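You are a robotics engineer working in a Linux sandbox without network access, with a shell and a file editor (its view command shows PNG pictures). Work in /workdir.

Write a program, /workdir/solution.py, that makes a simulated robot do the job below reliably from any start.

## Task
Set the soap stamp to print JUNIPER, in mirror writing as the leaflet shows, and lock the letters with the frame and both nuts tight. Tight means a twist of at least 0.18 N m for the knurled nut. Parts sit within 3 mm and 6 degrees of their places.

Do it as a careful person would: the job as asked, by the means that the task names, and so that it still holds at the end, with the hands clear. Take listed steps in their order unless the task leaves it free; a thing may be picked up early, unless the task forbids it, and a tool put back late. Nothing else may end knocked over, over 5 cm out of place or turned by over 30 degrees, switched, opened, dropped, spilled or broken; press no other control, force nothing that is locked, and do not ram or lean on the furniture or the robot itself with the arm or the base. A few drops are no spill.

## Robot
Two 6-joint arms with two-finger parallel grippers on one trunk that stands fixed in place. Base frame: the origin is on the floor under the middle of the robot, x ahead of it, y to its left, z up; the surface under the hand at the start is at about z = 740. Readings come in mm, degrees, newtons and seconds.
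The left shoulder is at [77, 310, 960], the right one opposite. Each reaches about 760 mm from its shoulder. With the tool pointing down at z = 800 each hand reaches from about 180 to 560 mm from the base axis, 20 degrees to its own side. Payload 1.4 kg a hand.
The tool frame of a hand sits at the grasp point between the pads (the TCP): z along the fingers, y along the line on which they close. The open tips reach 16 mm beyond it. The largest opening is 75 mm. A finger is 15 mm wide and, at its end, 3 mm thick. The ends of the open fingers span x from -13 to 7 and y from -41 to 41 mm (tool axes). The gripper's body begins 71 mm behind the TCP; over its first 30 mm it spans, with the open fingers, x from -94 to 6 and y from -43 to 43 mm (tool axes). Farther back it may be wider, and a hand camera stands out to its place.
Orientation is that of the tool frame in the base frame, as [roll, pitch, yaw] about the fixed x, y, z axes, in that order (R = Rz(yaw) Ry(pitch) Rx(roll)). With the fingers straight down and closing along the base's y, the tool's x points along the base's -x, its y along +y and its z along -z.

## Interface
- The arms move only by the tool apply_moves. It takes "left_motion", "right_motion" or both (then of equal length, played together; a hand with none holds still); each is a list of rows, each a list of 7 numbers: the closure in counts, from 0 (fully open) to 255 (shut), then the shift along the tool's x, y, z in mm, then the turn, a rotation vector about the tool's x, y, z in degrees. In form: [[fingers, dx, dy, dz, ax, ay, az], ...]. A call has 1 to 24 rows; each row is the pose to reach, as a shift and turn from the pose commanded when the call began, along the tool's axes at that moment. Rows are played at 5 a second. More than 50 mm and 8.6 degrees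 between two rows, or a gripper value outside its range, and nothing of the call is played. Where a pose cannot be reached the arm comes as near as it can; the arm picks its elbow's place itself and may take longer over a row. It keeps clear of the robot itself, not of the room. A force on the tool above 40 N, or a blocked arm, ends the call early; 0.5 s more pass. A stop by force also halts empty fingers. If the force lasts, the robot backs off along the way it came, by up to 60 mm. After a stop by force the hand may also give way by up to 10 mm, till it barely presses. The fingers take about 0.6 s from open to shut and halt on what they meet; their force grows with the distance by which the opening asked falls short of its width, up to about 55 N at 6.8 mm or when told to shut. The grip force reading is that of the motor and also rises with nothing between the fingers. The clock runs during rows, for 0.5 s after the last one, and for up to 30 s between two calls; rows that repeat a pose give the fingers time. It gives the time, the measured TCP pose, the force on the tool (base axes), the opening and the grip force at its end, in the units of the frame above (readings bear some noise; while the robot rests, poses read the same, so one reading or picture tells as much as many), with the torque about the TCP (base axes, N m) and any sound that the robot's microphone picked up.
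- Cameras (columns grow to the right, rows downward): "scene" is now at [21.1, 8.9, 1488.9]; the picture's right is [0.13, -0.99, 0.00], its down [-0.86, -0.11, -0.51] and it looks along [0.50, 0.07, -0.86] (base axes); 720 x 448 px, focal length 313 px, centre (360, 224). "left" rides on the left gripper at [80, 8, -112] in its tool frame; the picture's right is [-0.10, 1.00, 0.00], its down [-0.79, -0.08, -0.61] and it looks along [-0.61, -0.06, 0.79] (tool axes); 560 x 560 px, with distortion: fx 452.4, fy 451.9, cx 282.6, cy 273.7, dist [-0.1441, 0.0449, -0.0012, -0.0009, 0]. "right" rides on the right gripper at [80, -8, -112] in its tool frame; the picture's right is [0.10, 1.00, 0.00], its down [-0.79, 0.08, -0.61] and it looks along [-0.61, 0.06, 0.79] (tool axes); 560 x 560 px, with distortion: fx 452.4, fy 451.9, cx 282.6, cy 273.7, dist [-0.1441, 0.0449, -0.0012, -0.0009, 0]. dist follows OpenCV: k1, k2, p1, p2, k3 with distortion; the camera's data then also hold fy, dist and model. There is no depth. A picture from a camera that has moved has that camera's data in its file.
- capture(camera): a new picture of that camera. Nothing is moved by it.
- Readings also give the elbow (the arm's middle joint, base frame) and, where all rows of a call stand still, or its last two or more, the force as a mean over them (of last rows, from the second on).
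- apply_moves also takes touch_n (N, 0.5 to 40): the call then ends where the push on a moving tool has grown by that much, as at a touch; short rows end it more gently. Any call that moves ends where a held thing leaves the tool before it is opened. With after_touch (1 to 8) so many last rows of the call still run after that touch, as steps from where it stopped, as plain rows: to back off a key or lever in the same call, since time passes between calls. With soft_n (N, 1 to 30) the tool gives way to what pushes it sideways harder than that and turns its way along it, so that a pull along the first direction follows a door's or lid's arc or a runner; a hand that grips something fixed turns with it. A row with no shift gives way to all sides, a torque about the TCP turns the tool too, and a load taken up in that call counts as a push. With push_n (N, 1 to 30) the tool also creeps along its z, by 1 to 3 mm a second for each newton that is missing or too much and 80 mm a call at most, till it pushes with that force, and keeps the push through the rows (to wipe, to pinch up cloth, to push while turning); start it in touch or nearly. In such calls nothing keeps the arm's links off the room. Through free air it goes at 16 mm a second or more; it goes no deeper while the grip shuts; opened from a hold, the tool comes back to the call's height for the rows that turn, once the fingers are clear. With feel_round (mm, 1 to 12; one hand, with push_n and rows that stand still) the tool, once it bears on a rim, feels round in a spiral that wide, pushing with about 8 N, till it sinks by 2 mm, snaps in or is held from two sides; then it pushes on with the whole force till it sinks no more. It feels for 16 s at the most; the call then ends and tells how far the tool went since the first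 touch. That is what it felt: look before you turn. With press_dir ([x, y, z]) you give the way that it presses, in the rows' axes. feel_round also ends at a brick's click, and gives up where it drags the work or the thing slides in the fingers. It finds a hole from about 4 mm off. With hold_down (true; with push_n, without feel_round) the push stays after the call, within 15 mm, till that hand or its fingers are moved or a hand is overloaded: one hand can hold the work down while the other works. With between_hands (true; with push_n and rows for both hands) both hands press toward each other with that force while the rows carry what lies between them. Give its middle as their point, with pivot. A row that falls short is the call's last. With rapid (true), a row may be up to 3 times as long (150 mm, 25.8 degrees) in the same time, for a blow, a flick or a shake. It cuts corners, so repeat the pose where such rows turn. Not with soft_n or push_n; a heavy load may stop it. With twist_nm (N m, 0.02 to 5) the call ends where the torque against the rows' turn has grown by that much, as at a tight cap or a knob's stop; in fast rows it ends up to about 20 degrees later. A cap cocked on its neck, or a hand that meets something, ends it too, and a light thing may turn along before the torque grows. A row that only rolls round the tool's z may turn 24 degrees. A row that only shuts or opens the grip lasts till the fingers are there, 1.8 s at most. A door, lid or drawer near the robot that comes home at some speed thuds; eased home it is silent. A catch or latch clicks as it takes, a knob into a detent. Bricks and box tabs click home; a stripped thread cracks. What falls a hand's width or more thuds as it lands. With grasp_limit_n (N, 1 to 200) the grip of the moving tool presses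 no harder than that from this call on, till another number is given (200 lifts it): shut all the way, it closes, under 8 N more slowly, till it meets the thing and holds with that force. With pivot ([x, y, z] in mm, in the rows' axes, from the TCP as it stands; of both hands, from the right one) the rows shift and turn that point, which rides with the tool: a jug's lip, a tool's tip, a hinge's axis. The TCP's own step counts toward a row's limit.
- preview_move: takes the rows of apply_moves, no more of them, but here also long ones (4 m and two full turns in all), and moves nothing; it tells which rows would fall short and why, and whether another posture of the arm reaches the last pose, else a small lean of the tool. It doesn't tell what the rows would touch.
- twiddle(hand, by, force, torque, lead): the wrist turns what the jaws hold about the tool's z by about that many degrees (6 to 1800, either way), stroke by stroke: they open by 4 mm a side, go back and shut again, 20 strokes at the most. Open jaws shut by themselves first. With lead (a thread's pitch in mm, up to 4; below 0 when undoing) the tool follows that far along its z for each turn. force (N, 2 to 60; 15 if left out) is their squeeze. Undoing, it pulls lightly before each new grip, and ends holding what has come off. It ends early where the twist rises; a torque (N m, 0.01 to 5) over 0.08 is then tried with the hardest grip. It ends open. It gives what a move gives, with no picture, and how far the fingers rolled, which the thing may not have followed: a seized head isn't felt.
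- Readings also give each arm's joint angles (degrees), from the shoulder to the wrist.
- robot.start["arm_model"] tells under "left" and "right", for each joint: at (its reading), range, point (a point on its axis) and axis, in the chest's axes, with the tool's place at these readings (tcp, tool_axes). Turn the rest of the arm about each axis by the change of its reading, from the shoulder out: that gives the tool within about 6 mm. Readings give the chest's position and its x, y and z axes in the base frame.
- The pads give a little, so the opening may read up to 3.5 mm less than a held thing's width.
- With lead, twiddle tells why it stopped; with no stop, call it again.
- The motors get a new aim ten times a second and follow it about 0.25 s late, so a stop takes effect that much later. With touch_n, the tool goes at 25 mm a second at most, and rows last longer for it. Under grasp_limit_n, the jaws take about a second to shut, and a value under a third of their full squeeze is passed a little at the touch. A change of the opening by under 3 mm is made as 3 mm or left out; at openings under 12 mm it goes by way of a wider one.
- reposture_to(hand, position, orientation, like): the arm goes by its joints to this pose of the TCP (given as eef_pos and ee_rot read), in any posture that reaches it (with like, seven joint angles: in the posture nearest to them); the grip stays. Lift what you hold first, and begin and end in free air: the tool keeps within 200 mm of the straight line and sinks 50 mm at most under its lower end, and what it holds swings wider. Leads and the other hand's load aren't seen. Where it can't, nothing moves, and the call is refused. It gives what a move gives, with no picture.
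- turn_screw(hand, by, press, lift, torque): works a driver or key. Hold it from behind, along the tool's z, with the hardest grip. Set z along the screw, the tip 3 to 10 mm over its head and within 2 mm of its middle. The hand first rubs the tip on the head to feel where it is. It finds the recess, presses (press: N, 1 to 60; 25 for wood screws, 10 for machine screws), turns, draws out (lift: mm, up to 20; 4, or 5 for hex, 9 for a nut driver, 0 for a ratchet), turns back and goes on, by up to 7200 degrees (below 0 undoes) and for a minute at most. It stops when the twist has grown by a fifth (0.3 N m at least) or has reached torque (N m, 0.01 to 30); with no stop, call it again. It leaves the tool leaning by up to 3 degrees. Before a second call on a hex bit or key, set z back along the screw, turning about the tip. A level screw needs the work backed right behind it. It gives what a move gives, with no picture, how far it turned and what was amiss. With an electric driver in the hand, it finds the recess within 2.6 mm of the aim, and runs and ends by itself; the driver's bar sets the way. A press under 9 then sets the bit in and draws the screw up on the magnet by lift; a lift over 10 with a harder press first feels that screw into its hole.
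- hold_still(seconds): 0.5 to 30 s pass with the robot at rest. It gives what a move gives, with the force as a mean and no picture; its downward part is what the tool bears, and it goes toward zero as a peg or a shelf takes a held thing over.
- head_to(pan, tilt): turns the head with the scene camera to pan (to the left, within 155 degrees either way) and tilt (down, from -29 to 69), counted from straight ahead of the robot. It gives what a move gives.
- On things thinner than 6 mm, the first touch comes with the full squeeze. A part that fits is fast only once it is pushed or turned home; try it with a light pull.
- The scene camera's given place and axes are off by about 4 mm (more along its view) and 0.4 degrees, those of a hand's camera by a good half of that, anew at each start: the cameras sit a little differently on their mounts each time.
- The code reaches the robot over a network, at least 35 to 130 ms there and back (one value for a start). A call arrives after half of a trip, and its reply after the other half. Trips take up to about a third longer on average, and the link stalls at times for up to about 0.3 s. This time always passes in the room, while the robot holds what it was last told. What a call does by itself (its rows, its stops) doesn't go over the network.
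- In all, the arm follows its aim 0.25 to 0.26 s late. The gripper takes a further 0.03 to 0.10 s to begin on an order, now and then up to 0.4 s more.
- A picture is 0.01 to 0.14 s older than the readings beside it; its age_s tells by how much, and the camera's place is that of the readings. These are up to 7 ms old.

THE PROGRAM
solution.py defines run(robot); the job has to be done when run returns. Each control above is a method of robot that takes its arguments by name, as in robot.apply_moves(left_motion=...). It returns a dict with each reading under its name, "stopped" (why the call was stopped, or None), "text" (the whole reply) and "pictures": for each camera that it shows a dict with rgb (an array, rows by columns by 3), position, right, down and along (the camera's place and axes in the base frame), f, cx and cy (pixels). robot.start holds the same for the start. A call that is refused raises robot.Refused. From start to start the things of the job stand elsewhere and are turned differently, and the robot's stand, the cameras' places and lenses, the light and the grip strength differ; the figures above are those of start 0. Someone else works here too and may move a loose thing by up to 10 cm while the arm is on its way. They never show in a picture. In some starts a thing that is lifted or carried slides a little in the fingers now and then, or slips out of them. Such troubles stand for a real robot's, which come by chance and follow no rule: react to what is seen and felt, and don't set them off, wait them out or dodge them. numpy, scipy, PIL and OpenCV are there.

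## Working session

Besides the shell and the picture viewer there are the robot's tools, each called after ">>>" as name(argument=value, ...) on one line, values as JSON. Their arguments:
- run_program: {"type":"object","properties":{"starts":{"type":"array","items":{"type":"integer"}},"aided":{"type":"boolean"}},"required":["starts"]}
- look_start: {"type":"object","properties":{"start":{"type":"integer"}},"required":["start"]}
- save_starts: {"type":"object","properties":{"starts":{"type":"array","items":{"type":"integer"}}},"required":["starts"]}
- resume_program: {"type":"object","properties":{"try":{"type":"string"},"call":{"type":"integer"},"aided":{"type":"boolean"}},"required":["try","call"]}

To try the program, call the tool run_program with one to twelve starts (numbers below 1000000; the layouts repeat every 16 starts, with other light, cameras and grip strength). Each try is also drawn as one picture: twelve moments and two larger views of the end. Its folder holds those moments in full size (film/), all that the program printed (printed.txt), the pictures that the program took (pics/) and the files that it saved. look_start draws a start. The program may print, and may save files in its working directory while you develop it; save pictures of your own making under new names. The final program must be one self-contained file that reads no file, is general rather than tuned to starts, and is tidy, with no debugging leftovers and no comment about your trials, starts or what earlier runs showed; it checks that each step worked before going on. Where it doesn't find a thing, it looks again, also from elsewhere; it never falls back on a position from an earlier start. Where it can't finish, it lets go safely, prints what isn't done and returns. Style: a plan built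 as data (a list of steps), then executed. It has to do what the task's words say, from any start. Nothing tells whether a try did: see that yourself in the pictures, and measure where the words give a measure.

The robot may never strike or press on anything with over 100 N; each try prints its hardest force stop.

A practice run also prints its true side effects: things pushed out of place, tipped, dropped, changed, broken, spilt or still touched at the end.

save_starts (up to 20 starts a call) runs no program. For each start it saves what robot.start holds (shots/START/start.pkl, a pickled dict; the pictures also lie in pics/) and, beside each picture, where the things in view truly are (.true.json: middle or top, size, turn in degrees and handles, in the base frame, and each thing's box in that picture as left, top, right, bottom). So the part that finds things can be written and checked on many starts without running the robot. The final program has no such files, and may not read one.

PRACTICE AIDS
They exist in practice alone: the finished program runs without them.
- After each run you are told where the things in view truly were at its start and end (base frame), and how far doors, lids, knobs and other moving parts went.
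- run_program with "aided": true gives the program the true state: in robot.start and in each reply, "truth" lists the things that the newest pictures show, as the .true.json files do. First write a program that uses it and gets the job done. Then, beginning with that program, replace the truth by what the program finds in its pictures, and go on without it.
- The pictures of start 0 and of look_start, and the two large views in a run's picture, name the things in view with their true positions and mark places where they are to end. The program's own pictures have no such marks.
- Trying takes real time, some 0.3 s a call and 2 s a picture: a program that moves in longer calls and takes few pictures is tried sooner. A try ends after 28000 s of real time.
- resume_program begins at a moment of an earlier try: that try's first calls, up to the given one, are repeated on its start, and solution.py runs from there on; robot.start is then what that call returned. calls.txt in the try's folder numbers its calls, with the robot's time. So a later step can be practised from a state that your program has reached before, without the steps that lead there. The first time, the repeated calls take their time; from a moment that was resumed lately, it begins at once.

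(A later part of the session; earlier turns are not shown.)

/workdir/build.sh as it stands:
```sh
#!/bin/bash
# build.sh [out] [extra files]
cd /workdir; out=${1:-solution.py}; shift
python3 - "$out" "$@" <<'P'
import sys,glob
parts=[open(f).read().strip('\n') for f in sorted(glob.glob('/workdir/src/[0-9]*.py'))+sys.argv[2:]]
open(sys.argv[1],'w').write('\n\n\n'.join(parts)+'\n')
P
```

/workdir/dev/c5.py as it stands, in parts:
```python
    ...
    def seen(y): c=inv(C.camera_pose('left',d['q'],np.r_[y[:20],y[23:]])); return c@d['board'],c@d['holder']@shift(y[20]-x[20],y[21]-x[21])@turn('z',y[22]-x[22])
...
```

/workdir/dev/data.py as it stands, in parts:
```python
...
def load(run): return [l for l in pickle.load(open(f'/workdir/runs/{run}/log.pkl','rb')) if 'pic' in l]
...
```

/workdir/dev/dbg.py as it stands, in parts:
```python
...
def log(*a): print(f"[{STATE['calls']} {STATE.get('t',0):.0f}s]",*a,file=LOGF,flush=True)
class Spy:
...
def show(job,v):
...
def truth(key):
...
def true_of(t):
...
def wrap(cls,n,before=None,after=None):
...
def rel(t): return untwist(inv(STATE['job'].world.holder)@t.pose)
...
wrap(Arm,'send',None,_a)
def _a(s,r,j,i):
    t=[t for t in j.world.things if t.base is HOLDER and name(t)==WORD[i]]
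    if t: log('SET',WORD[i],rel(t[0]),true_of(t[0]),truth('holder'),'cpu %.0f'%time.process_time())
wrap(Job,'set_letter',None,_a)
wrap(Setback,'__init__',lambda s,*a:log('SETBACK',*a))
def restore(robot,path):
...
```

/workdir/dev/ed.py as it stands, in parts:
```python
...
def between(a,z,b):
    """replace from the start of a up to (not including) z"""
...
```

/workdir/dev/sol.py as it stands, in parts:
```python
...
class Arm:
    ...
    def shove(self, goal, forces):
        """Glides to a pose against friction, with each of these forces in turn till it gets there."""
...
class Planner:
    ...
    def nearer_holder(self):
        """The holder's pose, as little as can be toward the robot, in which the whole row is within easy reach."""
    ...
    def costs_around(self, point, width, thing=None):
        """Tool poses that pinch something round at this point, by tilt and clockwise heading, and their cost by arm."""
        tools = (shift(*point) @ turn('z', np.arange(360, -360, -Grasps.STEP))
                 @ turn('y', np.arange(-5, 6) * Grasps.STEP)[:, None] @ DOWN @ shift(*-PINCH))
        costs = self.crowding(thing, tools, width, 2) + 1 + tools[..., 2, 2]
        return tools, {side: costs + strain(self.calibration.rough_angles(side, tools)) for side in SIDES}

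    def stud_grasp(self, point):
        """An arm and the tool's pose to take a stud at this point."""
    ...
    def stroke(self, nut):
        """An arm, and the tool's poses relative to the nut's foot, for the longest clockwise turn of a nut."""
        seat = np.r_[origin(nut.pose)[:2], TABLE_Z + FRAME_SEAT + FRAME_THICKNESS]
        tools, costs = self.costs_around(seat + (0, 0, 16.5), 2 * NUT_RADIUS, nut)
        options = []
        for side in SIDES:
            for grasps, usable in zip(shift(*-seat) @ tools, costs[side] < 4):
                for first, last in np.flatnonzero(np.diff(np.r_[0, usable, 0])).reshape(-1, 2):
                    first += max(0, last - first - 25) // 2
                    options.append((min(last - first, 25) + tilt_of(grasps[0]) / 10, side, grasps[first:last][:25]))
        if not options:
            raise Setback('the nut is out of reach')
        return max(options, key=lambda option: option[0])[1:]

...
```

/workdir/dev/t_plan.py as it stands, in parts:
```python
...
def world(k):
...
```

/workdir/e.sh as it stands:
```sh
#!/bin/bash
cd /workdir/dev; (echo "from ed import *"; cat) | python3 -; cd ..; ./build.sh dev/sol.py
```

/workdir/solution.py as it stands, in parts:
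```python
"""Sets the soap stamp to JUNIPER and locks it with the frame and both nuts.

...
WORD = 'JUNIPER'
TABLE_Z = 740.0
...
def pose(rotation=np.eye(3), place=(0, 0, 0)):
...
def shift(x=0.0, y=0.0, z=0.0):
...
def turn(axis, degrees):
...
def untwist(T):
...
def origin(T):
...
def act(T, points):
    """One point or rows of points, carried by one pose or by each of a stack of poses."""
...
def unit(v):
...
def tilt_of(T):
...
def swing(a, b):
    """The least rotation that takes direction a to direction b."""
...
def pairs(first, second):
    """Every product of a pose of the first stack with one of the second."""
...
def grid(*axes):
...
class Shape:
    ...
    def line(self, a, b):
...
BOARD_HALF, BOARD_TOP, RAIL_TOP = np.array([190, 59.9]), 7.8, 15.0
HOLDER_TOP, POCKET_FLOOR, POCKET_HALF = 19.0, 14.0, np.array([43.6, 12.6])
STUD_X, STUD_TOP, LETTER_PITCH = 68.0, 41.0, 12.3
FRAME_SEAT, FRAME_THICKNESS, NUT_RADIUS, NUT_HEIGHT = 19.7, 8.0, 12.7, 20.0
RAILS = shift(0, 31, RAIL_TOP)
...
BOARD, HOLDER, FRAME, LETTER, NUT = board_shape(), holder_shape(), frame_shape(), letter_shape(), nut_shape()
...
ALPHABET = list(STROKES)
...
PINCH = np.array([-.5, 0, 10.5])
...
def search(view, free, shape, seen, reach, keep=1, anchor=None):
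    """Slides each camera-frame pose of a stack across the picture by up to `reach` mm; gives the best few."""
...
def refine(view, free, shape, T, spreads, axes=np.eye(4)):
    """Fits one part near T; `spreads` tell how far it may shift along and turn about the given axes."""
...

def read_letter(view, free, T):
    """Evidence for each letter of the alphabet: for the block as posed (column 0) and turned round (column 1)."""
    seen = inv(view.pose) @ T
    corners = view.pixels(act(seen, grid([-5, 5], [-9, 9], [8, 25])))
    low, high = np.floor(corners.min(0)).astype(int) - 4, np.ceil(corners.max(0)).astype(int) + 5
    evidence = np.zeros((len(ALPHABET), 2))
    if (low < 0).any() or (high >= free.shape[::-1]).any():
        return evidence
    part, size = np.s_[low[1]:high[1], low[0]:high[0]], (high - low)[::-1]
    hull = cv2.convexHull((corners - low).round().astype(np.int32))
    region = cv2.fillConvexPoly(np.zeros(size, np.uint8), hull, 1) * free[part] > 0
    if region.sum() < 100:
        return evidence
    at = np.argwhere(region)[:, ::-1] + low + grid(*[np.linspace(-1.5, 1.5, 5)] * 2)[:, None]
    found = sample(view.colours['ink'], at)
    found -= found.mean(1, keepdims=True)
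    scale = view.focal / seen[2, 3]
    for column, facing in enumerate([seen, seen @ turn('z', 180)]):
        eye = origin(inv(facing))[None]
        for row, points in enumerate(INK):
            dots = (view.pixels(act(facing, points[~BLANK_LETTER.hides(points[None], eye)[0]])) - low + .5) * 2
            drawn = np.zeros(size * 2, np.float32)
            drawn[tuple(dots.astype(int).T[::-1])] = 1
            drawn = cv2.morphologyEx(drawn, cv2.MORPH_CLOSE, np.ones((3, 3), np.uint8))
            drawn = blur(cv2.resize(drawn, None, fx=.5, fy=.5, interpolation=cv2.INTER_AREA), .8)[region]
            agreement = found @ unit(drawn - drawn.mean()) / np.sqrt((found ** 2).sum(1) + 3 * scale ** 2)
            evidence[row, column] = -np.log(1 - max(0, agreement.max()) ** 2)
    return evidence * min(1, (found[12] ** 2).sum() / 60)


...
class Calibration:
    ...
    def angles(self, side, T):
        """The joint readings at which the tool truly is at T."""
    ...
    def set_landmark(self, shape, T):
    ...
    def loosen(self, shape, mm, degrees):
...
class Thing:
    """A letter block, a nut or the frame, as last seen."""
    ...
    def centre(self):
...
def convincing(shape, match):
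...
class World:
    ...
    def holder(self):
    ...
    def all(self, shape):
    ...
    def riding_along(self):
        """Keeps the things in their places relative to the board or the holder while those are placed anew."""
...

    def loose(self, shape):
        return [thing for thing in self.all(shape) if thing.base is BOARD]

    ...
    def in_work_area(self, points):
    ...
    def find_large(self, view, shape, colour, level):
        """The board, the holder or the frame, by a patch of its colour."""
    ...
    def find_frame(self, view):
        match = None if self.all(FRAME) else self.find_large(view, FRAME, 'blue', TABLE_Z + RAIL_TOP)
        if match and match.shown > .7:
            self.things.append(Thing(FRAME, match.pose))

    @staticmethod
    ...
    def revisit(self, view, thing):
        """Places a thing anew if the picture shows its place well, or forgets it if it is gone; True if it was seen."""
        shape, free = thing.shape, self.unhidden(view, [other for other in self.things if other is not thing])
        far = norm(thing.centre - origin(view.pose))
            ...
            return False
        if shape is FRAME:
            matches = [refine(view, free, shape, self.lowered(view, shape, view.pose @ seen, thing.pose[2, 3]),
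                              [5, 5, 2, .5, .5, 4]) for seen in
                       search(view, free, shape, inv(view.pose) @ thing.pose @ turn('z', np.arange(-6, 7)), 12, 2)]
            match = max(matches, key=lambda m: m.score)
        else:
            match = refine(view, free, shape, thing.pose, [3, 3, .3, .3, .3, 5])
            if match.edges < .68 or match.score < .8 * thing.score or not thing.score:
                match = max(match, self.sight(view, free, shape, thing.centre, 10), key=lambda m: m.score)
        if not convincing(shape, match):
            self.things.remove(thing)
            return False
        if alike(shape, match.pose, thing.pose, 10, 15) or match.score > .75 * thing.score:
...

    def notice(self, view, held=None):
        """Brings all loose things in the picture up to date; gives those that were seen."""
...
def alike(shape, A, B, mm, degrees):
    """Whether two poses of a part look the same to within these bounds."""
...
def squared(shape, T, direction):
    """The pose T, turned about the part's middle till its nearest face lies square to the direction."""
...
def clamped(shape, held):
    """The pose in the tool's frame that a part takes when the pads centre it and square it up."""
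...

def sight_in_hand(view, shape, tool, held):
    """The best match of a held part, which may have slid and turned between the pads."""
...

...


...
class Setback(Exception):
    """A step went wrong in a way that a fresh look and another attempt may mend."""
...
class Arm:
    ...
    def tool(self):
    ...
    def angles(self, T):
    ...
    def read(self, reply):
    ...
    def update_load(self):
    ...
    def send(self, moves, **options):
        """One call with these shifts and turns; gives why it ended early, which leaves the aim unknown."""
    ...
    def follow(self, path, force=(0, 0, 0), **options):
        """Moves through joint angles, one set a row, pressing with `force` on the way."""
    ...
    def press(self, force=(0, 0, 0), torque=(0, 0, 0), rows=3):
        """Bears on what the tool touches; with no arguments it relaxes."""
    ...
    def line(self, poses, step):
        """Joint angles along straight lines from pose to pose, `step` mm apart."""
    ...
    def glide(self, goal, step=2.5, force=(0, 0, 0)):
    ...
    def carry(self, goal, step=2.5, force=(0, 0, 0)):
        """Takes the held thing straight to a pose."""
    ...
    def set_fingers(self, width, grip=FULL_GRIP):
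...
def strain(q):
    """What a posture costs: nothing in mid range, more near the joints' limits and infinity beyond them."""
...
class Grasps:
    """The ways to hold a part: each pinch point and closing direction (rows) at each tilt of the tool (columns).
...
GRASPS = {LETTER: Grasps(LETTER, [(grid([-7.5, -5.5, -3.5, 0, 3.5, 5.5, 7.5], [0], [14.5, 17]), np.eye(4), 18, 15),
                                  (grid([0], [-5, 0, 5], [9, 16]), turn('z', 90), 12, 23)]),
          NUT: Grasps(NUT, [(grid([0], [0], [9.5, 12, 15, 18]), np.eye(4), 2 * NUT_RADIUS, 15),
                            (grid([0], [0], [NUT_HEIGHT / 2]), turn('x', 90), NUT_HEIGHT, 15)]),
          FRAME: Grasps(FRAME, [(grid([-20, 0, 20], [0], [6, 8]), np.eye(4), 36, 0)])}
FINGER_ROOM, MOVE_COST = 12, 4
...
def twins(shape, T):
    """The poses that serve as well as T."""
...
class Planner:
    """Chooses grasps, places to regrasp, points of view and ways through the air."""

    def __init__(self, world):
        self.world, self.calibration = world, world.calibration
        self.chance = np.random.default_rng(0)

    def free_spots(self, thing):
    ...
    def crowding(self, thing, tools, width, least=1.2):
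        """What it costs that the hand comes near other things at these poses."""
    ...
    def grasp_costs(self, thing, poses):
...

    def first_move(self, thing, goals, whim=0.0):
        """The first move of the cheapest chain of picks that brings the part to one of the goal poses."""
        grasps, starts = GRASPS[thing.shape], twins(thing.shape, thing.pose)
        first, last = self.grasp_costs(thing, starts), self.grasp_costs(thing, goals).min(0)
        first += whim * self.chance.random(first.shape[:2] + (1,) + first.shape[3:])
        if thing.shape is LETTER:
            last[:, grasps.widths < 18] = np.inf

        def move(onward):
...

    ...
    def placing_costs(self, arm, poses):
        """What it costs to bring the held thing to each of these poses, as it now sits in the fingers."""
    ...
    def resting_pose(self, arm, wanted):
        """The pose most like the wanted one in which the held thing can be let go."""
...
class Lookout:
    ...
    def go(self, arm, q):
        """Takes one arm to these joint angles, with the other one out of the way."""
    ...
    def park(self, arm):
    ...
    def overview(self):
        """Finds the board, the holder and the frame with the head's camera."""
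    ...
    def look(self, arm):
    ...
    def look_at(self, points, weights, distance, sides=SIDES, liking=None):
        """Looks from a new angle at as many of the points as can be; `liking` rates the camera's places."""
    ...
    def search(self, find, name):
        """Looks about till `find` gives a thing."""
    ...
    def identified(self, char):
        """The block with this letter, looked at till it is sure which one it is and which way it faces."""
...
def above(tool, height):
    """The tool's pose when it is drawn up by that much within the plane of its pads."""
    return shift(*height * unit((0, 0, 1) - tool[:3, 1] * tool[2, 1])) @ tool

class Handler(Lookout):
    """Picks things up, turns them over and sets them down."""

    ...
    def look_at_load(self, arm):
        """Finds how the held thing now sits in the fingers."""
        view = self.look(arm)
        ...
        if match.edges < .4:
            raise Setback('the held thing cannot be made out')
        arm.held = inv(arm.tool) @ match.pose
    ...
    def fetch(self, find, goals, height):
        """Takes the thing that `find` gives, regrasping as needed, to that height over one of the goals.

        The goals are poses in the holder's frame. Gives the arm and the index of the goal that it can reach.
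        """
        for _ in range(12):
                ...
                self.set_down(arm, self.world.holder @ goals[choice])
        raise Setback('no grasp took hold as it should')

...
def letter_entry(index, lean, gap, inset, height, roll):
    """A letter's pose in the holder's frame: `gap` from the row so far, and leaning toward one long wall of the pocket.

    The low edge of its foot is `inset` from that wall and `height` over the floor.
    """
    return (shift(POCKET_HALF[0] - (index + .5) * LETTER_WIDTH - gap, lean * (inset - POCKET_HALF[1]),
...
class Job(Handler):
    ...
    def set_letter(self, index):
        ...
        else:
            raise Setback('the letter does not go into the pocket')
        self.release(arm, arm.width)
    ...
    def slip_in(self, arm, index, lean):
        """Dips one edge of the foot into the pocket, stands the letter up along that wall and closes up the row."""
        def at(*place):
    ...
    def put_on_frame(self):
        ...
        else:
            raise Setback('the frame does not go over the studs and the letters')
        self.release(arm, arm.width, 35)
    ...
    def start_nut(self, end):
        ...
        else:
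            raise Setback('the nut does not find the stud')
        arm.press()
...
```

```bash
cd /workdir && ./e.sh <<'E'
rep("np.arange(-5, 6) * Grasps.STEP","np.arange(-6, 7) * Grasps.STEP")
rep("tilt_of(grasps[0]) / 10","tilt_of(grasps[0]) / 4")
rep("def read_letter(view, free, T):","def read_letter(view, free, T, play=2):")
rep("grid(*[np.linspace(-1.5, 1.5, 5)] * 2)[:, None]",".75 * grid(*[range(-play, play + 1)] * 2)[:, None]")
rep("(found[12] ** 2)","(found[len(found) // 2] ** 2)")
rep('''    def loose(self, shape):''','''    def forget(self, thing):
        self.things = [other for other in self.things if other is not thing]

    def loose(self, shape):''')
rep("            self.things.remove(thing)\n","            self.forget(thing)\n")
rep('''        match = None if self.all(FRAME) else self.find_large(view, FRAME, 'blue', TABLE_Z + RAIL_TOP)
        if match and match.shown > .7:
            self.things.append(Thing(FRAME, match.pose))
''','''        if not self.all(FRAME):
            match = self.find_large(view, FRAME, 'blue', TABLE_Z + RAIL_TOP)
            if match and match.shown > .7:
                self.things.append(Thing(FRAME, match.pose))
''')
between("        if shape is FRAME:\n            matches = [refine","        else:\n            match = refine(view, free, shape, thing.pose, [3","""        if shape is FRAME:
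            match = sight_frame(view, free, thing.pose)
""")
rep("def sight_in_hand(",'''def sight_frame(view, free, T):
    """The best match of the frame near the pose T: lying as it did, or else at any height and slant."""
    def best(guesses, spreads):
        starts = view.pose @ search(view, free, FRAME, inv(view.pose) @ guesses, 12, 3)
        return max((refine(view, free, FRAME, start, spreads) for start in starts), key=lambda match: match.score)

    headings = T @ turn('z', np.arange(-6, 7, 1.5))
    same = best(headings, [5, 5, 4, .5, .5, 4])
    if same.edges > .7:
        return same
    slants = pairs(pairs(shift(z=np.arange(-15, 16, 5)), turn('y', np.arange(-9, 10, 4.5))), turn('x', [-20, 0, 20]))
    other = best(pairs(headings[::2], slants), [5, 5, 5, 10, 4, 4])
    return other if other.score > 1.1 * same.score else same


def sight_in_hand(''')
rep('''    def first_move(self, thing, goals, whim=0.0):
        """The first move of the cheapest chain of picks that brings the part to one of the goal poses."""
        grasps, starts = GRASPS[thing.shape], twins(thing.shape, thing.pose)
        first, last = self.grasp_costs(thing, starts), self.grasp_costs(thing, goals).min(0)
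        first += whim * self.chance.random(first.shape[:2] + (1,) + first.shape[3:])
        if thing.shape is LETTER:
            last[:, grasps.widths < 18] = np.inf
''','''    def first_move(self, thing, goals=None):
        """The first move of the cheapest chain of picks that brings the part to one of the goal poses, if it has any."""
        grasps, starts = GRASPS[thing.shape], twins(thing.shape, thing.pose)
        first = self.grasp_costs(thing, starts)
        first += self.whim * self.chance.random(first.shape[:2] + (1,) + first.shape[3:])
        last = np.zeros(first.shape[1:]) if goals is None else self.grasp_costs(thing, goals).min(0)
        if thing.shape is LETTER and goals is not None:
            last[:, grasps.widths < 18] = np.inf
''')
rep('''        self.chance = np.random.default_rng(0)
''','''        self.chance, self.whim = np.random.default_rng(0), 0.0
''')
rep('''    """Chooses grasps, places to regrasp, points of view and ways through the air."""''','''    """Chooses grasps, places to regrasp, points of view and ways through the air.

    `whim` is how much chance may add to the cost of a grasp, so that one that has failed is not tried for ever.
    """''')
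E
cat > src/80_job.py <<'E'
# ---------------------------------------------------------------------------------------------------- handling

def above(tool, height):
    """The tool's pose when it is drawn up by that much within the plane of its pads."""
    return shift(*height * unit((0, 0, 1) - tool[:3, 1] * tool[2, 1])) @ tool


class Handler(Lookout):
    """Picks things up, turns them over and sets them down."""

    def hover(self, arm, grasp, width, height=25):
        """Brings the opened fingers over a grasp and looks."""
        self.go(arm, arm.angles(above(grasp, height + 20)))
        arm.set_fingers(width + FINGER_ROOM)
        arm.glide(above(grasp, height), 5)
        return self.look(arm)

    def pick(self, thing, move):
        """Gives the arm with the thing lifted, or None if the thing was not where it had been seen."""
        arm, planned = self.arms[move.side], thing.pose
        height = max(22, TABLE_Z + 42 - act(planned @ move.grasp, PINCH)[2])
        view = self.hover(arm, planned @ move.grasp, move.width, height)
        if thing not in self.world.notice(view) or not alike(thing.shape, thing.pose, planned, 12, 12):
            return None
        grasp = thing.pose @ move.grasp
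        if np.isinf(self.planner.crowding(thing, grasp[None], move.width, .2)[0]):
            return None
        arm.follow(arm.line([arm.tool, above(grasp, height - 5), grasp], 2.5))
        arm.set_fingers(0)
        if not move.width - 4 < arm.width < move.width + 1.5:
            self.release(arm, max(move.width, arm.width))
            return None
        arm.load, arm.held, thing.base = thing, clamped(thing.shape, inv(arm.tool) @ thing.pose), BOARD
        arm.glide(shift(z=height + 5) @ arm.tool, 6)
        return arm

    def release(self, arm, width, height=25):
        arm.set_fingers(width + FINGER_ROOM)
        arm.load = None
        arm.glide(above(arm.tool, height), 5)

    def look_at_load(self, arm):
        """Finds how the held thing now sits in the fingers."""
        view = self.look(arm)
        match = sight_in_hand(view, arm.load.shape, arm.tool, arm.held)
        if match.edges < .4:
            raise Setback('the held thing cannot be made out')
        arm.held = inv(arm.tool) @ match.pose
        arm.update_load()
        return view

    def bring_over(self, arm, goal, height):
        self.go(arm, arm.angles(shift(z=height) @ goal @ inv(arm.held)))
        return self.look_at_load(arm)

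    def set_down(self, arm, wanted):
        thing = arm.load
        if thing.shape is FRAME:
            rests = twins(FRAME, self.world.board @ RAILS)
            rest = rests[self.planner.placing_costs(arm, rests).argmin()]
            self.bring_over(arm, rest, 35)
        else:
            self.world.notice(self.bring_over(arm, self.planner.resting_pose(arm, wanted), 35), thing)
            rest = self.planner.resting_pose(arm, wanted)
            if not alike(thing.shape, shift(z=35) @ rest, thing.pose, 15, 25):
                self.bring_over(arm, rest, 35)
        arm.follow(arm.line([arm.tool] + [shift(z=z) @ rest @ inv(arm.held) for z in (30, -.7)], 3))
        self.release(arm, arm.width)
        thing.pose, thing.score = squared(thing.shape, rest, (0, 0, 1)), 0
        self.world.notice(self.look(arm))

    def put_aside(self, thing):
        arm = self.pick(thing, self.planner.first_move(thing))
        if arm is None:
            raise Setback('a stray part could not be picked up')
        self.set_down(arm, thing.pose)

    def fetch(self, find, goals, height):
        """Takes the thing that `find` gives, regrasping as needed, to that height over one of the goals.

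        The goals are poses in the holder's frame. Gives the arm and the index of the goal that it can reach.
        """
        for _ in range(10):
            thing = find()
            move = self.planner.first_move(thing, self.world.holder @ goals)
            arm = self.pick(thing, move)
            if arm is None:
                self.planner.whim += .3
            elif move.stopover is not None:
                self.set_down(arm, move.stopover)
            else:
                costs = self.planner.placing_costs(arm, self.world.holder @ goals)
                if np.isinf(costs.min()):
                    costs = self.planner.placing_costs(arm, shift(z=height) @ self.world.holder @ goals)
                choice = costs.argmin()
                if np.isfinite(costs[choice]):
                    expect_holder(self.bring_over(arm, self.world.holder @ goals[choice], height))
                    if np.isfinite(self.planner.placing_costs(arm, self.world.holder @ goals[[choice]])[0]):
                        return arm, choice
                self.planner.whim += .3
                self.set_down(arm, self.world.holder @ goals[choice])
        raise Setback('no grasp took hold as it should')

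    def let_go(self):
        """Leaves both hands empty and over the work. What has slipped out is forgotten, and so will be sought."""
        for arm in self.arms.values():
            if arm.closure == 255:
                arm.read(self.robot.hold_still(seconds=1))
                if arm.load and arm.width < 6:
                    self.world.forget(arm.load)
                    arm.load = None
                if arm.load:
                    arm.glide(shift(z=max(0, TABLE_Z + 65 - arm.load.centre[2])) @ arm.tool, 3)
                    self.set_down(arm, arm.load.pose)
                    continue
                arm.set_fingers(arm.width + FINGER_ROOM)
            arm.load = None
            if arm.tool[2, 3] < TABLE_Z + 80:
                arm.glide(shift(z=TABLE_Z + 85 - arm.tool[2, 3]) @ arm.tool, 5)

    def recover(self):
        """After a setback: empties the hands, then looks at the whole table and closely at where it happened."""
        self.planner.whim += .5
        spot = min((act(arm.tool, PINCH) for arm in self.arms.values()), key=lambda point: point[2])
        self.let_go()
        self.overview()
        if self.shots and self.world.in_work_area(spot):
            points = grid(spot[0] + np.arange(-40, 41, 20), spot[1] + np.arange(-40, 41, 20), [TABLE_Z + 15])
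            for distance in (300, 230):
                self.world.notice(self.look_at(points, np.ones(len(points)), distance))

    def withdraw(self):
        self.let_go()
        for arm in self.arms.values():
            self.park(arm)


def expect_holder(view):
    if view.landmarks[HOLDER].edges < .35:
        raise Setback('the holder is not where it was')


# --------------------------------------------------------------------------------------------------------- job

LETTER_WIDTH, ENTRY_ROLL, LAST_GAP = 12.0, 9.0, 1.5
SPIN_GRIP, TIGHT = 8, .4  # the reading of the twist includes the wrist's friction, hence the margin over 0.18 N m


def letter_pose(index, gap=0.0, lean=1, inset=POCKET_HALF[1] - 12, height=0.0, roll=0.0):
    """A letter's pose in the holder's frame: `gap` from the row so far, and leaning toward one long wall of the pocket.

    The low edge of its foot is `inset` from that wall and `height` over the floor.
    """
    return (shift(POCKET_HALF[0] - (index + .5) * LETTER_WIDTH - gap, lean * (inset - POCKET_HALF[1]),
                  POCKET_FLOOR + height) @ turn('x', lean * roll) @ shift(y=lean * 12))


class Job(Handler):
    """The steps of the job. Each one checks its result, and may be called again after a setback."""

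    def __init__(self, robot):
        super().__init__(robot)
        self.row, self.nuts, self.holder_goal = [], {}, None

    def on_holder(self, thing):
        return inv(self.world.holder) @ thing.pose

    def along_holder(self, *vector):
        return self.world.holder[:3, :3] @ vector

    def look_at_holder(self):
        points = act(self.world.holder, grid(np.linspace(-60, 60, 9), [0], [STUD_TOP]))
        return self.look_at(points, np.ones(len(points)), 215,
                            liking=lambda cameras: unit(cameras - points.mean(0))[:, 2] ** 8)

    def bring_holder_near(self):
        """Draws the holder nearer by its studs, one at a time, if the pocket is out of easy reach."""
        studs = grid([-STUD_X, STUD_X], [0], [32])
        if self.holder_goal is None:
            self.holder_goal = self.planner.nearer_holder()
        for _ in range(8):
            here = act(self.world.holder, studs)
            ways = (act(self.holder_goal, studs) - here) * (1, 0, 0)
            end = ways[:, 0].argmin()
            if ways[end, 0] > -3:
                return
            side, grasp = self.planner.stud_grasp(here[end])
            arm, grasp = self.arms[side], inv(self.world.holder) @ grasp
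            expect_holder(self.hover(arm, self.world.holder @ grasp, 12))
            arm.glide(self.world.holder @ grasp)
            arm.set_fingers(0)
            start = arm.tool
            arm.shove(shift(max(ways[end, 0], ways[end, 0] - ways[1 - end, 0] - 18)) @ start, np.arange(3, 13, 1.5))
            with self.world.riding_along():
                here[end] += origin(arm.tool - start) * (1, 1, 0)
                self.calibration.set_landmark(HOLDER, shift(*here.mean(0)) @ swing((1, 0, 0), here[1] - here[0]))
            self.calibration.loosen(BOARD, 3, 1)
            arm.press()
            self.release(arm, 12)
            self.world.notice(self.look_at_holder())
        raise Setback('the holder does not come nearer')

    def set_letters(self, count):
        """Makes the first so many letters of the word stand in the pocket, with nothing else on the holder."""
        for _ in range(3 * len(WORD)):
            strays = [thing for thing in self.world.things if thing.base is BOARD
                      and (abs(act(self.on_holder(thing), thing.shape.middle)[:2]) < (85, 28)).all()]
            if strays:
                self.put_aside(min(strays, key=lambda thing: origin(self.on_holder(thing)) @ (1, 0, -5)))
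                self.proofread(self.look_at_holder())
            elif len(self.row) < count:
                self.add_letter(len(self.row))
            else:
                return
        raise Setback('the letters do not stay in the pocket')

    def add_letter(self, index):
        leans = (1, -1)
        goals = np.array([letter_pose(index, .3, lean, .5, 0, ENTRY_ROLL / 2) for lean in leans])
        arm, choice = self.fetch(lambda: self.identified(WORD[index]), goals, 36)
        letter = arm.load
        for _ in range(5):
            if self.slip_in(arm, index, leans[choice]):
                break
            arm.glide(shift(z=28) @ arm.tool, 4)
            self.look_at_load(arm)
        else:
            raise Setback('the letter does not go into the pocket')
        gap = max(0, (letter_pose(index) - self.on_holder(letter))[0, 3])
        self.release(arm, arm.width)
        letter.base, letter.pose = HOLDER, self.world.holder @ letter_pose(index, gap)
        self.row.append(letter)
        self.proofread(self.look(arm))

    def slip_in(self, arm, index, lean):
        """Dips one edge of the foot into the pocket, stands the letter up along that wall and closes up the row."""
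        def at(gap, inset, height, roll):
            return self.world.holder @ letter_pose(index, gap, lean, inset, height, roll) @ inv(arm.held)

        def foot_heights():
            return act(self.on_holder(arm.load), grid([0], [-12, 12], [0]))[:, 2] - POCKET_FLOOR

        def gap_left():
            return (letter_pose(index) - self.on_holder(arm.load))[0, 3]

        last = index == len(WORD) - 1
        gap = .8 if last else 4.5
        arm.follow(arm.line([arm.tool] + [at(5, 3, z, ENTRY_ROLL) for z in (28, 9)], 3))
        self.look_at_load(arm)
        arm.follow(arm.line([arm.tool] + [at(gap, 3, z, ENTRY_ROLL) for z in (7, -1.5)], 1.5))
        if foot_heights().min() > 3.5:
            return False
        arm.press(self.along_holder(0, -2 * lean, -1.5))
        roll = 1 if strain(arm.angles(at(0, .3, 0, 1))) < 2.5 else ENTRY_ROLL / 2
        arm.glide(at(gap, .3, 0, roll), 2, self.along_holder(0, -lean, -2.5))
        arm.press(rows=2)
        self.look_at_load(arm)
        for force in () if last else (1, 2, 3.5, 5):
            if foot_heights().max() > 3.5 or gap_left() < .6:
                break
            arm.glide(at(-1, .6, .3, roll), 1.5, self.along_holder(force, 0, 0))
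            arm.press((0, 0, -1.5), rows=2)
            self.look_at_load(arm)
        return foot_heights().max() < 3.5 and (last or gap_left() < 1.6)

    def proofread(self, view):
        """Reads the row; from the first letter that is not where it belongs, the blocks count as loose again."""
        def reads(index):
            evidence = max((read_letter(view, view.free, self.world.holder @ letter_pose(index, gap), 3)
                            for gap in (0, 1.2, 2.4)), key=np.max)
            return evidence[ALPHABET.index(WORD[index]), 0] > max(.12, .75 * evidence.max())

        unread = range(len(self.row))
        for looks_left in (3, 2, 1, 0):
            unread = [index for index in unread if not reads(index)]
            if not unread:
                return
            if looks_left:
                view = self.look_at_holder()
        expect_holder(view)
        for letter in self.row[unread[0]:]:
            letter.base, letter.score = BOARD, 0
        del self.row[unread[0]:]
        raise Setback(f'letter {WORD[unread[0]]} is not in its place')

    def put_on_frame(self):
        self.proofread(self.look_at_holder())
        self.set_letters(len(WORD))
        goals = twins(FRAME, shift(.4, 0, FRAME_SEAT + 2))
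        arm, choice = self.fetch(lambda: self.search(lambda: self.world.all(FRAME), 'the frame')[0], goals, 42)
        frame = arm.load

        def at(height):
            return self.world.holder @ shift(z=height - FRAME_SEAT - 2) @ goals[choice]

        def height():
            return act(self.on_holder(frame), grid([-STUD_X, STUD_X], [0], [0]))[:, 2].max()

        for _ in range(10):
            arm.carry(at(STUD_TOP + 7), 2.5)
            self.look_at_load(arm)
            arm.carry(at(STUD_TOP - 4), 1.5)
            self.look_at_load(arm)
            if height() < STUD_TOP - 1.5:
                arm.carry(at(FRAME_SEAT + 9), 1.5)
                if height() < FRAME_SEAT + 13:
                    arm.carry(at(FRAME_SEAT - 2), 1.5)
                    self.look_at_load(arm)
                    if height() < FRAME_SEAT + 4:
                        break
        else:
            raise Setback('the frame does not go over the studs and the letters')
        self.release(arm, arm.width, 35)
        view = self.look(arm)
        match = sight_frame(view, view.free, at(FRAME_SEAT))
        if not (convincing(FRAME, match) and alike(FRAME, match.pose, at(FRAME_SEAT), 3, 3)):
            raise Setback('the frame does not lie on the holder')
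        frame.base, frame.pose = HOLDER, at(FRAME_SEAT)

    def start_nut(self, end):
        """Puts a nut over the stud at one end."""
        goals = twins(NUT, shift(end * STUD_X, 0, STUD_TOP - 7))
        arm, choice = self.fetch(lambda: self.search(lambda: self.world.loose(NUT), 'a nut')[0], goals, 30)
        nut = arm.load

        def at(height):
            return self.world.holder @ shift(z=height + 7) @ goals[choice]

        for _ in range(6):
            arm.carry(at(6), 2.5)
            self.look_at_load(arm)
            arm.carry(at(-3), 1.5)
            if self.on_holder(nut)[2, 3] > STUD_TOP - 2:
                arm.send(np.zeros((5, 6)), push_n=6, feel_round=5, press_dir=(-arm.tool[2, :3]).tolist())
            else:
                arm.press((0, 0, -4))
            self.look_at_load(arm)
            x, y, z = origin(self.on_holder(nut))
            if z < STUD_TOP - 4 and math.hypot(x - end * STUD_X, y) < 3:
                break
            arm.glide(shift(z=12) @ arm.tool)
        else:
            raise Setback('the nut does not find the stud')
        arm.press()
        self.release(arm, arm.width)
        nut.base, nut.pose, self.nuts[end] = HOLDER, at(z - STUD_TOP), nut
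        self.gauge_nut(self.look(arm), end, 6)

    def gauge_nut(self, view, end, reach):
        """How far the nut on a stud is from the frame; it may have moved by `reach` mm since it was last seen."""
        nut = self.nuts[end]
        match = max((refine(view, view.free, NUT, shift(z=z) @ nut.pose, [.3, .3, 1.5, .5, .5, 1])
                     for z in np.arange(-reach, reach + 1, 2)), key=lambda m: m.score)
        if not convincing(NUT, match):
            self.world.forget(self.nuts.pop(end))
            raise Setback('the nut is not on its stud')
        nut.pose = shift(z=match.pose[2, 3] - nut.pose[2, 3]) @ nut.pose
        return self.on_holder(nut)[2, 3] - FRAME_SEAT - FRAME_THICKNESS

    def screw_down(self, end, tight):
        """Spins a nut down with a grip so light that it slips once the nut is home, then twists it till it resists."""
        if end not in self.nuts:
            self.start_nut(end)
        nut = self.nuts[end]
        side, grasps = self.planner.stroke(nut)
        arm = self.arms[side]

        def stroke():
            return np.array([arm.angles(shift(*origin(nut.pose)) @ grasp) for grasp in grasps])

        left = self.gauge_nut(self.hover(arm, shift(*origin(nut.pose)) @ grasps[0], 2 * NUT_RADIUS), end, 4)
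        arm.glide(shift(*origin(nut.pose)) @ grasps[0])
        for _ in range(int(15 * 360 / (len(grasps) * Grasps.STEP))):
            if left < .6 and self.resists(arm, tight):
                self.release(arm, 2 * NUT_RADIUS)
                return
            path = stroke()
            arm.set_fingers(0, SPIN_GRIP)
            with contextlib.suppress(Setback):
                arm.follow(path[1:], (0, 0, -1.5))
                arm.press(rows=1)
            arm.set_fingers(2 * NUT_RADIUS + FINGER_ROOM)
            arm.follow(path[:norm(path - arm.q, axis=1).argmin() + 1:2][::-1], rapid=True)
            left = self.gauge_nut(self.look(arm), end, 0)
        raise Setback('the nut does not come down')

    @staticmethod
    def resists(arm, twist_nm):
        """Twists the nut between the fingers harder and harder; False if it turns on freely."""
        arm.set_fingers(0)
        start, most = arm.tool, 0
        for torque in np.arange(.3, 2, .15):
            arm.press((0, 0, -3), (0, 0, -torque))
            most = max(most, arm.moment[2])
            if most >= twist_nm or norm(untwist(inv(start) @ arm.tool)[3:]) > 12 + 40 * most:
                break
        arm.press()
        arm.set_fingers(2 * NUT_RADIUS + FINGER_ROOM)
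        return most >= twist_nm

    def inspect(self):
        """A last look at the word, the frame and the nuts."""
        view = self.look_at_holder()
        if any(self.gauge_nut(view, end, 2) > 2 for end in (-1, 1)):
            raise Setback('a nut does not sit on the frame')
        self.proofread(view)


# -------------------------------------------------------------------------------------------------------- plan

ATTEMPTS = 6
PLAN = [('look over the table', Job.survey),
        ('have the holder within reach', Job.bring_holder_near),
        *[(f'set letter {char}', Job.set_letters, count) for count, char in enumerate(WORD, 1)],
        ('put the frame over the letters', Job.put_on_frame),
        ('screw down the first nut', Job.screw_down, -1, TIGHT * .6),
        ('screw down and tighten the second nut', Job.screw_down, 1, TIGHT),
        ('tighten the first nut', Job.screw_down, -1, TIGHT),
        ('inspect the stamp', Job.inspect)]


def carry_out(job, title, action, *arguments):
    """Does one step of the plan, with a fresh look after each setback; tells whether it is done."""
    for attempt in range(ATTEMPTS):
        try:
            if attempt:
                job.recover()
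            action(job, *arguments)
        except (Setback, job.robot.Refused) as setback:
            print(f'{title}: {setback}')
        else:
            job.planner.whim = 0.0
            return True
    return False


def run(robot):
    job = Job(robot)
    undone = list(itertools.dropwhile(lambda step: carry_out(job, *step), PLAN))
    if not carry_out(job, 'take the hands away', Job.withdraw):
        undone.append(('take the hands away',))
    print('Not done: ' + '; '.join(step[0] for step in undone) if undone else f'The stamp is set to {WORD} and locked.')
E
python3 - <<'E'
s=open('/workdir/dev/dbg.py').read()
a=s.index("def _a(s,r,j,i):"); b=s.index("wrap(Setback")
s=s[:a]+'''def _a(s,r,j,i): log('SET',WORD[i],rel(j.row[i])[:1],[x[1] for x in truth('holder')],true_row(),'cpu %.0f'%time.process_time())
def true_row():
    T={t['name']:t for t in STATE.get('truth',[])}; h=T.get('type holder')
    if not h: return ''
    H=inv(shift(*h['centre'][:2],740)@turn('z',h['yaw']))
    return ' '.join('%s%s/%s'%(t['name'][7:9].strip(),act(H,t['centre']).round().astype(int),t.get('tilt')) for t in STATE['truth'] if any(k in t['name'] for k in('letter','nut','frame')) and (abs(act(H,t['centre'])[:2])<(85,28)).all())
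wrap(Job,'add_letter',None,_a)
wrap(Job,'gauge_nut',None,lambda s,r,j,v,e,reach:(show(j,v),log('  nut',e,'left %.1f'%r,true_of(j.nuts[e]))))
wrap(Job,'screw_down',None,lambda s,r,j,e,t:log('SCREWED',e,truth('holder'),true_row()))
wrap(Job,'put_on_frame',None,lambda s,r,j:log('FRAMED',truth('holder'),true_row()))
wrap(Job,'look_at_holder',None,lambda s,r,j:log('  holder look',untwist(j.world.holder)[[0,1,5]],truth('holder,board')))
def _a(s,r,arm,force=None,torque=(0,0,0),rows=3):
    if torque[2]: log('    twist %.2f'%torque[2],arm.moment,'turned %.1f'%untwist(arm.tool@inv(s))[5])
wrap(Arm,'press',lambda arm,*a,**k:arm.tool,_a)
_rl=read_letter
def read_letter(view,free,T,play=2):
    e=_rl(view,free,T,play)
    if play==3: STATE.setdefault('reads',[]).append((view.call,round((37.6-(inv(STATE['job'].world.holder)@T)[0,3])/12),e))
    return e
def _a(s,r,j,v):
    R=STATE.pop('reads',[]); out=[]
    for k in range(0,len(R),3):
        g=np.argmax([x[2].max() for x in R[k:k+3]]); c,i,e=R[k+g]; own=e[ALPHABET.index(WORD[i]),0]; e=e.copy(); e[ALPHABET.index(WORD[i]),0]=0; out.append('%s%d %.2f/%.2f'%(WORD[i],g,own,e.max()))
    log('  read',*out)
wrap(Job,'proofread',None,_a)
'''+s[b:]
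open('/workdir/dev/dbg.py','w').write(s)
open('/workdir/dev/full.py','w').write('''_run=run
def run(robot):
    try: _run(Spy(robot))
    except Exception: log('CRASH',traceback.format_exc()[-900:])
    log('END cpu %.0f'%time.process_time())
''')
E
./build.sh solution.py dev/dbg.py dev/full.py; python3 -m pyflakes solution.py 2>&1 | head
```

```text
python3.13: No module named pyflakes
```

>>> run_program(starts=[11,6,4,9], aided=true)

```text
start 11: the program ran to its end; ended at 365 s after 180 calls; force stops 0; side effects: none; picture: runs/021_start11/film.png
truly, at the start (base frame, mm): type holder middle [476.0, 212.0, 760.0], turned -89.0 degrees; letter j type block middle [307.0, 342.0, 760.0], turned -33.0 degrees; letter u type block middle [282.0, 132.0, 752.0], turned 179.0 degrees; letter n type block middle [281.0, 298.0, 752.0], turned 60.0 degrees; letter i type block middle [319.0, 26.0, 760.0], turned -90.0 degrees; letter p type block middle [280.0, 206.0, 752.0], turned -67.0 degrees; letter e type block middle [284.0, 245.0, 752.0], turned 176.0 degrees; letter r type block middle [365.0, 314.0, 760.0], turned -167.0 degrees; locking frame middle [386.0, 190.0, 759.0], turned -90.0 degrees; knurled nut middle [426.0, 381.0, 750.0], turned 91.0 degrees; knurled nut middle [383.0, 50.0, 758.0], turned 90.0 degrees; letter a type block middle [319.0, 272.0, 760.0], turned -90.0 degrees; letter l type block middle [319.0, 149.0, 760.0], turned -90.0 degrees; type board middle [355.0, 190.0, 747.0], turned -90.0 degrees; gift tray middle [465.0, -170.0, 754.0], turned -90.0 degrees; face cloth middle [411.0, 540.0, 760.0], its own corners [[498.0, 575.0, 772.0], [422.0, 500.0, 742.0], [486.0, 497.0, 747.0], [295.0, 637.0, 750.0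]], 28% lying open
truly, at the end (base frame, mm): type holder middle [476.0, 212.0, 760.0], turned -89.0 degrees; letter j type block middle [477.0, 175.0, 766.0], turned -89.0 degrees; letter u type block middle [477.0, 188.0, 766.0], turned -89.0 degrees; letter n type block middle [317.0, 86.0, 760.0], turned -120.0 degrees; letter i type block middle [319.0, 26.0, 760.0], turned -90.0 degrees; letter p type block middle [280.0, 206.0, 752.0], turned -67.0 degrees; letter e type block middle [284.0, 245.0, 752.0], turned 176.0 degrees; letter r type block middle [365.0, 314.0, 760.0], turned -167.0 degrees; locking frame middle [386.0, 190.0, 759.0], turned -90.0 degrees; knurled nut middle [426.0, 381.0, 750.0], turned 91.0 degrees; knurled nut middle [383.0, 50.0, 758.0], turned 90.0 degrees; new lavender soap bar middle [273.0, -614.0, 770.0], turned -1.0 degrees; face cloth middle [411.0, 540.0, 760.0], its own corners [[498.0, 575.0, 772.0], [422.0, 500.0, 742.0], [486.0, 497.0, 747.0], [295.0, 637.0, 750.0]], 28% lying open; new lavender soap bar middle [270.0, -671.0, 770.0], turned 1.0 degrees; date sign middle [395.0, -640.0, 770.0], turned -90.0 degrees; letter a type block middle [319.0, 272.0, 760.0], turned -90.0 degrees
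set letter N: the left arm stopped: stopped in row 9 (left hand): the held thing left the tool; the commanded pose is now the measured one
set letter N: the held thing cannot be made out
set letter N: the held thing cannot be made out
set letter N: the held thing cannot be made out
set letter N: the held thing cannot be made out
set letter N: the held thing cannot be made out
take the hands away: the held thing cannot be made out
Not done: set letter N; set letter I; set letter P; set letter E; set letter R; put the frame over the letters; screw down the first nut; screw down and tighten the second nut; tighten the first nut; inspect the stamp

start 6: the program ran to its end; ended at 423 s after 233 calls; force stops 0; side effects: none; picture: runs/021_start6/film.png
truly, at the start (base frame, mm): type holder middle [528.0, 140.0, 760.0], turned -90.0 degrees; letter j type block middle [367.0, 267.0, 760.0], turned -180.0 degrees; letter u type block middle [337.0, 43.0, 752.0], turned 2.0 degrees; letter n type block middle [451.0, 328.0, 760.0], turned 103.0 degrees; letter i type block middle [337.0, 121.0, 752.0], turned 180.0 degrees; letter p type block middle [411.0, 343.0, 756.0], turned 162.0 degrees; letter e type block middle [383.0, -12.0, 760.0], turned 39.0 degrees; letter r type block middle [477.0, 123.0, 752.0], turned 21.0 degrees; locking frame middle [436.0, 140.0, 759.0], turned -90.0 degrees; knurled nut middle [451.0, 275.0, 758.0], turned -31.0 degrees; knurled nut middle [351.0, 180.0, 758.0], turned 55.0 degrees; letter a type block middle [369.0, 222.0, 760.0], turned -90.0 degrees; letter l type block middle [369.0, 99.0, 760.0], turned -90.0 degrees; type board middle [405.0, 140.0, 747.0], turned -90.0 degrees; face cloth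 middle [461.0, 490.0, 760.0], its own corners [[548.0, 525.0, 772.0], [472.0, 450.0, 742.0], [536.0, 447.0, 747.0], [345.0, 587.0, 750.0]], 28% lying open; gift tray middle [515.0, -220.0, 754.0], turned -90.0 degrees
truly, at the end (base frame, mm): type holder middle [528.0, 140.0, 760.0], turned -90.0 degrees; letter j type block middle [528.0, 103.0, 766.0], turned -90.0 degrees; letter u type block middle [527.0, 115.0, 766.0], turned -90.0 degrees; letter n type block middle [527.0, 132.0, 766.0], turned 90.0 degrees; letter i type block middle [337.0, 121.0, 752.0], turned 180.0 degrees; letter p type block middle [411.0, 343.0, 756.0], turned 162.0 degrees; letter e type block middle [383.0, -12.0, 760.0], turned 39.0 degrees; letter r type block middle [477.0, 123.0, 752.0], turned 21.0 degrees; locking frame middle [436.0, 140.0, 759.0], turned -90.0 degrees; knurled nut middle [399.0, 253.0, 758.0], turned -23.0 degrees; knurled nut middle [351.0, 180.0, 758.0], turned 55.0 degrees; new lavender soap bar middle [323.0, -664.0, 770.0], turned -1.0 degrees; face cloth middle [461.0, 490.0, 760.0], its own corners [[548.0, 525.0, 772.0], [472.0, 450.0, 742.0], [536.0, 447.0, 747.0], [345.0, 587.0, 750.0]], 28% lying open; new lavender soap bar middle [320.0, -721.0, 770.0], turned 1.0 degrees; date sign middle [445.0, -690.0, 770.0], turned -90.0 degrees; letter a type block middle [369.0, 222.0, 760.0], turned -90.0 degrees
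set letter U: the held thing cannot be made out
set letter N: letter N is not in its place
set letter N: a stray part could not be picked up
set letter N: no grasp is within reach
set letter N: no grasp is within reach
set letter N: no grasp is within reach
set letter N: no grasp is within reach
Not done: set letter N; set letter I; set letter P; set letter E; set letter R; put the frame over the letters; screw down the first nut; screw down and tighten the second nut; tighten the first nut; inspect the stamp

start 4: the program ran to its end; ended at 362 s after 195 calls; force stops 0; side effects: type n is still touched; picture: runs/021_start4/film.png
truly, at the start (base frame, mm): type holder middle [530.0, 213.0, 760.0], turned -96.0 degrees; letter j type block middle [334.0, 173.0, 752.0], turned 2.0 degrees; letter u type block middle [388.0, -65.0, 746.0], turned -10.0 degrees; letter n type block middle [383.0, 344.0, 752.0], turned 151.0 degrees; letter i type block middle [489.0, -18.0, 746.0], turned -164.0 degrees; letter p type block middle [373.0, 269.0, 760.0], turned -178.0 degrees; letter e type block middle [454.0, 30.0, 760.0], turned 119.0 degrees; letter r type block middle [422.0, 265.0, 760.0], turned 63.0 degrees; locking frame middle [436.0, 140.0, 759.0], turned -90.0 degrees; knurled nut middle [334.0, 22.0, 750.0], turned 9.0 degrees; knurled nut middle [428.0, -14.0, 758.0], turned 75.0 degrees; letter a type block middle [369.0, 222.0, 760.0], turned -90.0 degrees; letter l type block middle [369.0, 99.0, 760.0], turned -90.0 degrees; type board middle [405.0, 140.0, 747.0], turned -90.0 degrees; new lavender soap bar middle [323.0, -664.0, 770.0], turned -1.0 degrees; new lavender soap bar middle [320.0, -721.0, 770.0], turned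 1.0 degrees
truly, at the end (base frame, mm): type holder middle [530.0, 213.0, 760.0], turned -96.0 degrees; letter j type block middle [527.0, 176.0, 766.0], turned -96.0 degrees; letter u type block middle [527.0, 191.0, 766.0], turned -95.0 degrees; letter n type block middle [444.0, 305.0, 801.0], turned 90.0 degrees; letter i type block middle [489.0, -18.0, 746.0], turned -164.0 degrees; letter p type block middle [373.0, 269.0, 760.0], turned -178.0 degrees; letter e type block middle [454.0, 30.0, 760.0], turned 119.0 degrees; letter r type block middle [412.0, 273.0, 760.0], turned 104.0 degrees; locking frame middle [436.0, 140.0, 759.0], turned -90.0 degrees; knurled nut middle [334.0, 22.0, 750.0], turned 9.0 degrees; knurled nut middle [428.0, -14.0, 758.0], turned 75.0 degrees; letter a type block middle [369.0, 222.0, 760.0], turned -90.0 degrees; face cloth middle [461.0, 490.0, 760.0], its own corners [[548.0, 525.0, 772.0], [472.0, 450.0, 742.0], [536.0, 447.0, 747.0], [344.0, 587.0, 750.0]], 28% lying open; type board middle [405.0, 140.0, 747.0], turned -90.0 degrees; slatted soap dish middle [612.0, 443.0, 749.0], turned -90.0 degrees; letter l type block middle [369.0, 99.0, 760.0], turned -90.0 degrees
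set letter U: the held thing cannot be made out
set letter N: the held thing cannot be made out
set letter N: the held thing cannot be made out
set letter N: the held thing cannot be made out
set letter N: the held thing cannot be made out
set letter N: the held thing cannot be made out
set letter N: the held thing cannot be made out
take the hands away: the held thing cannot be made out
take the hands away: the held thing cannot be made out
take the hands away: the held thing cannot be made out
take the hands away: the held thing cannot be made out
take the hands away: the held thing cannot be made out
take the hands away: the held thing cannot be made out
Not done: set letter N; set letter I; set letter P; set letter E; set letter R; put the frame over the letters; screw down the first nut; screw down and tighten the second nut; tighten the first nut; inspect the stamp; take the hands away

start 9: the program ran to its end; ended at 1111 s after 652 calls; force stops 0; side effects: none; picture: runs/021_start9/film.png
truly, at the start (base frame, mm): type holder middle [635.0, 62.0, 760.0], turned -88.0 degrees; letter j type block middle [432.0, 100.0, 752.0], turned -94.0 degrees; letter u type block middle [579.0, -88.0, 756.0], turned -63.0 degrees; letter n type block middle [514.0, 274.0, 752.0], turned -3.0 degrees; letter i type block middle [452.0, -132.0, 760.0], turned -173.0 degrees; letter p type block middle [469.0, 204.0, 760.0], turned -90.0 degrees; letter e type block middle [563.0, 218.0, 760.0], turned 41.0 degrees; letter r type block middle [424.0, 23.0, 746.0], turned 170.0 degrees; locking frame middle [536.0, 40.0, 759.0], turned -90.0 degrees; knurled nut middle [485.0, 80.0, 758.0], turned -19.0 degrees; knurled nut middle [407.0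, -85.0, 750.0], turned -68.0 degrees; letter l type block middle [469.0, -1.0, 760.0], turned -90.0 degrees; type board middle [505.0, 40.0, 747.0], turned -90.0 degrees; letter a type block middle [469.0, 122.0, 760.0], turned -90.0 degrees; face cloth middle [561.0, 390.0, 760.0], its own corners [[648.0, 425.0, 772.0], [572.0, 350.0, 742.0], [636.0, 347.0, 747.0], [445.0, 487.0, 750.0]], 28% lying open; gift tray middle [615.0, -320.0, 754.0], turned -90.0 degrees
truly, at the end (base frame, mm): type holder middle [593.0, 60.0, 760.0], turned -88.0 degrees; letter j type block middle [594.0, 23.0, 766.0], turned -88.0 degrees; letter u type block middle [594.0, 35.0, 766.0], turned -88.0 degrees; letter n type block middle [593.0, 47.0, 766.0], turned -88.0 degrees; letter i type block middle [593.0, 59.0, 766.0], turned -88.0 degrees; letter p type block middle [592.0, 71.0, 766.0], turned -88.0 degrees; letter e type block middle [499.0, 181.0, 760.0], turned -90.0 degrees; letter r type block middle [424.0, 23.0, 746.0], turned 170.0 degrees; locking frame middle [534.0, 40.0, 759.0], turned -90.0 degrees; knurled nut middle [483.0, 79.0, 758.0], turned -18.0 degrees; knurled nut middle [407.0, -85.0, 750.0], turned -68.0 degrees; face cloth middle [561.0, 390.0, 760.0], its own corners [[648.0, 425.0, 772.0], [572.0, 350.0, 742.0], [636.0, 347.0, 747.0], [445.0, 487.0, 750.0]], 28% lying open; new lavender soap bar middle [423.0, -764.0, 770.0], turned -1.0 degrees; gift tray middle [615.0, -320.0, 754.0], turned -90.0 degrees; new lavender soap bar middle [420.0, -821.0, 770.0], turned 1.0 degrees
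set letter E: the held thing cannot be made out
set letter E: no grasp took hold as it should
set letter E: the letter does not go into the pocket
set letter E: the way is out of reach
set letter E: the held thing cannot be made out
set letter E: the held thing cannot be made out
Not done: set letter E; set letter R; put the frame over the letters; screw down the first nut; screw down and tighten the second nut; tighten the first nut; inspect the stamp
```

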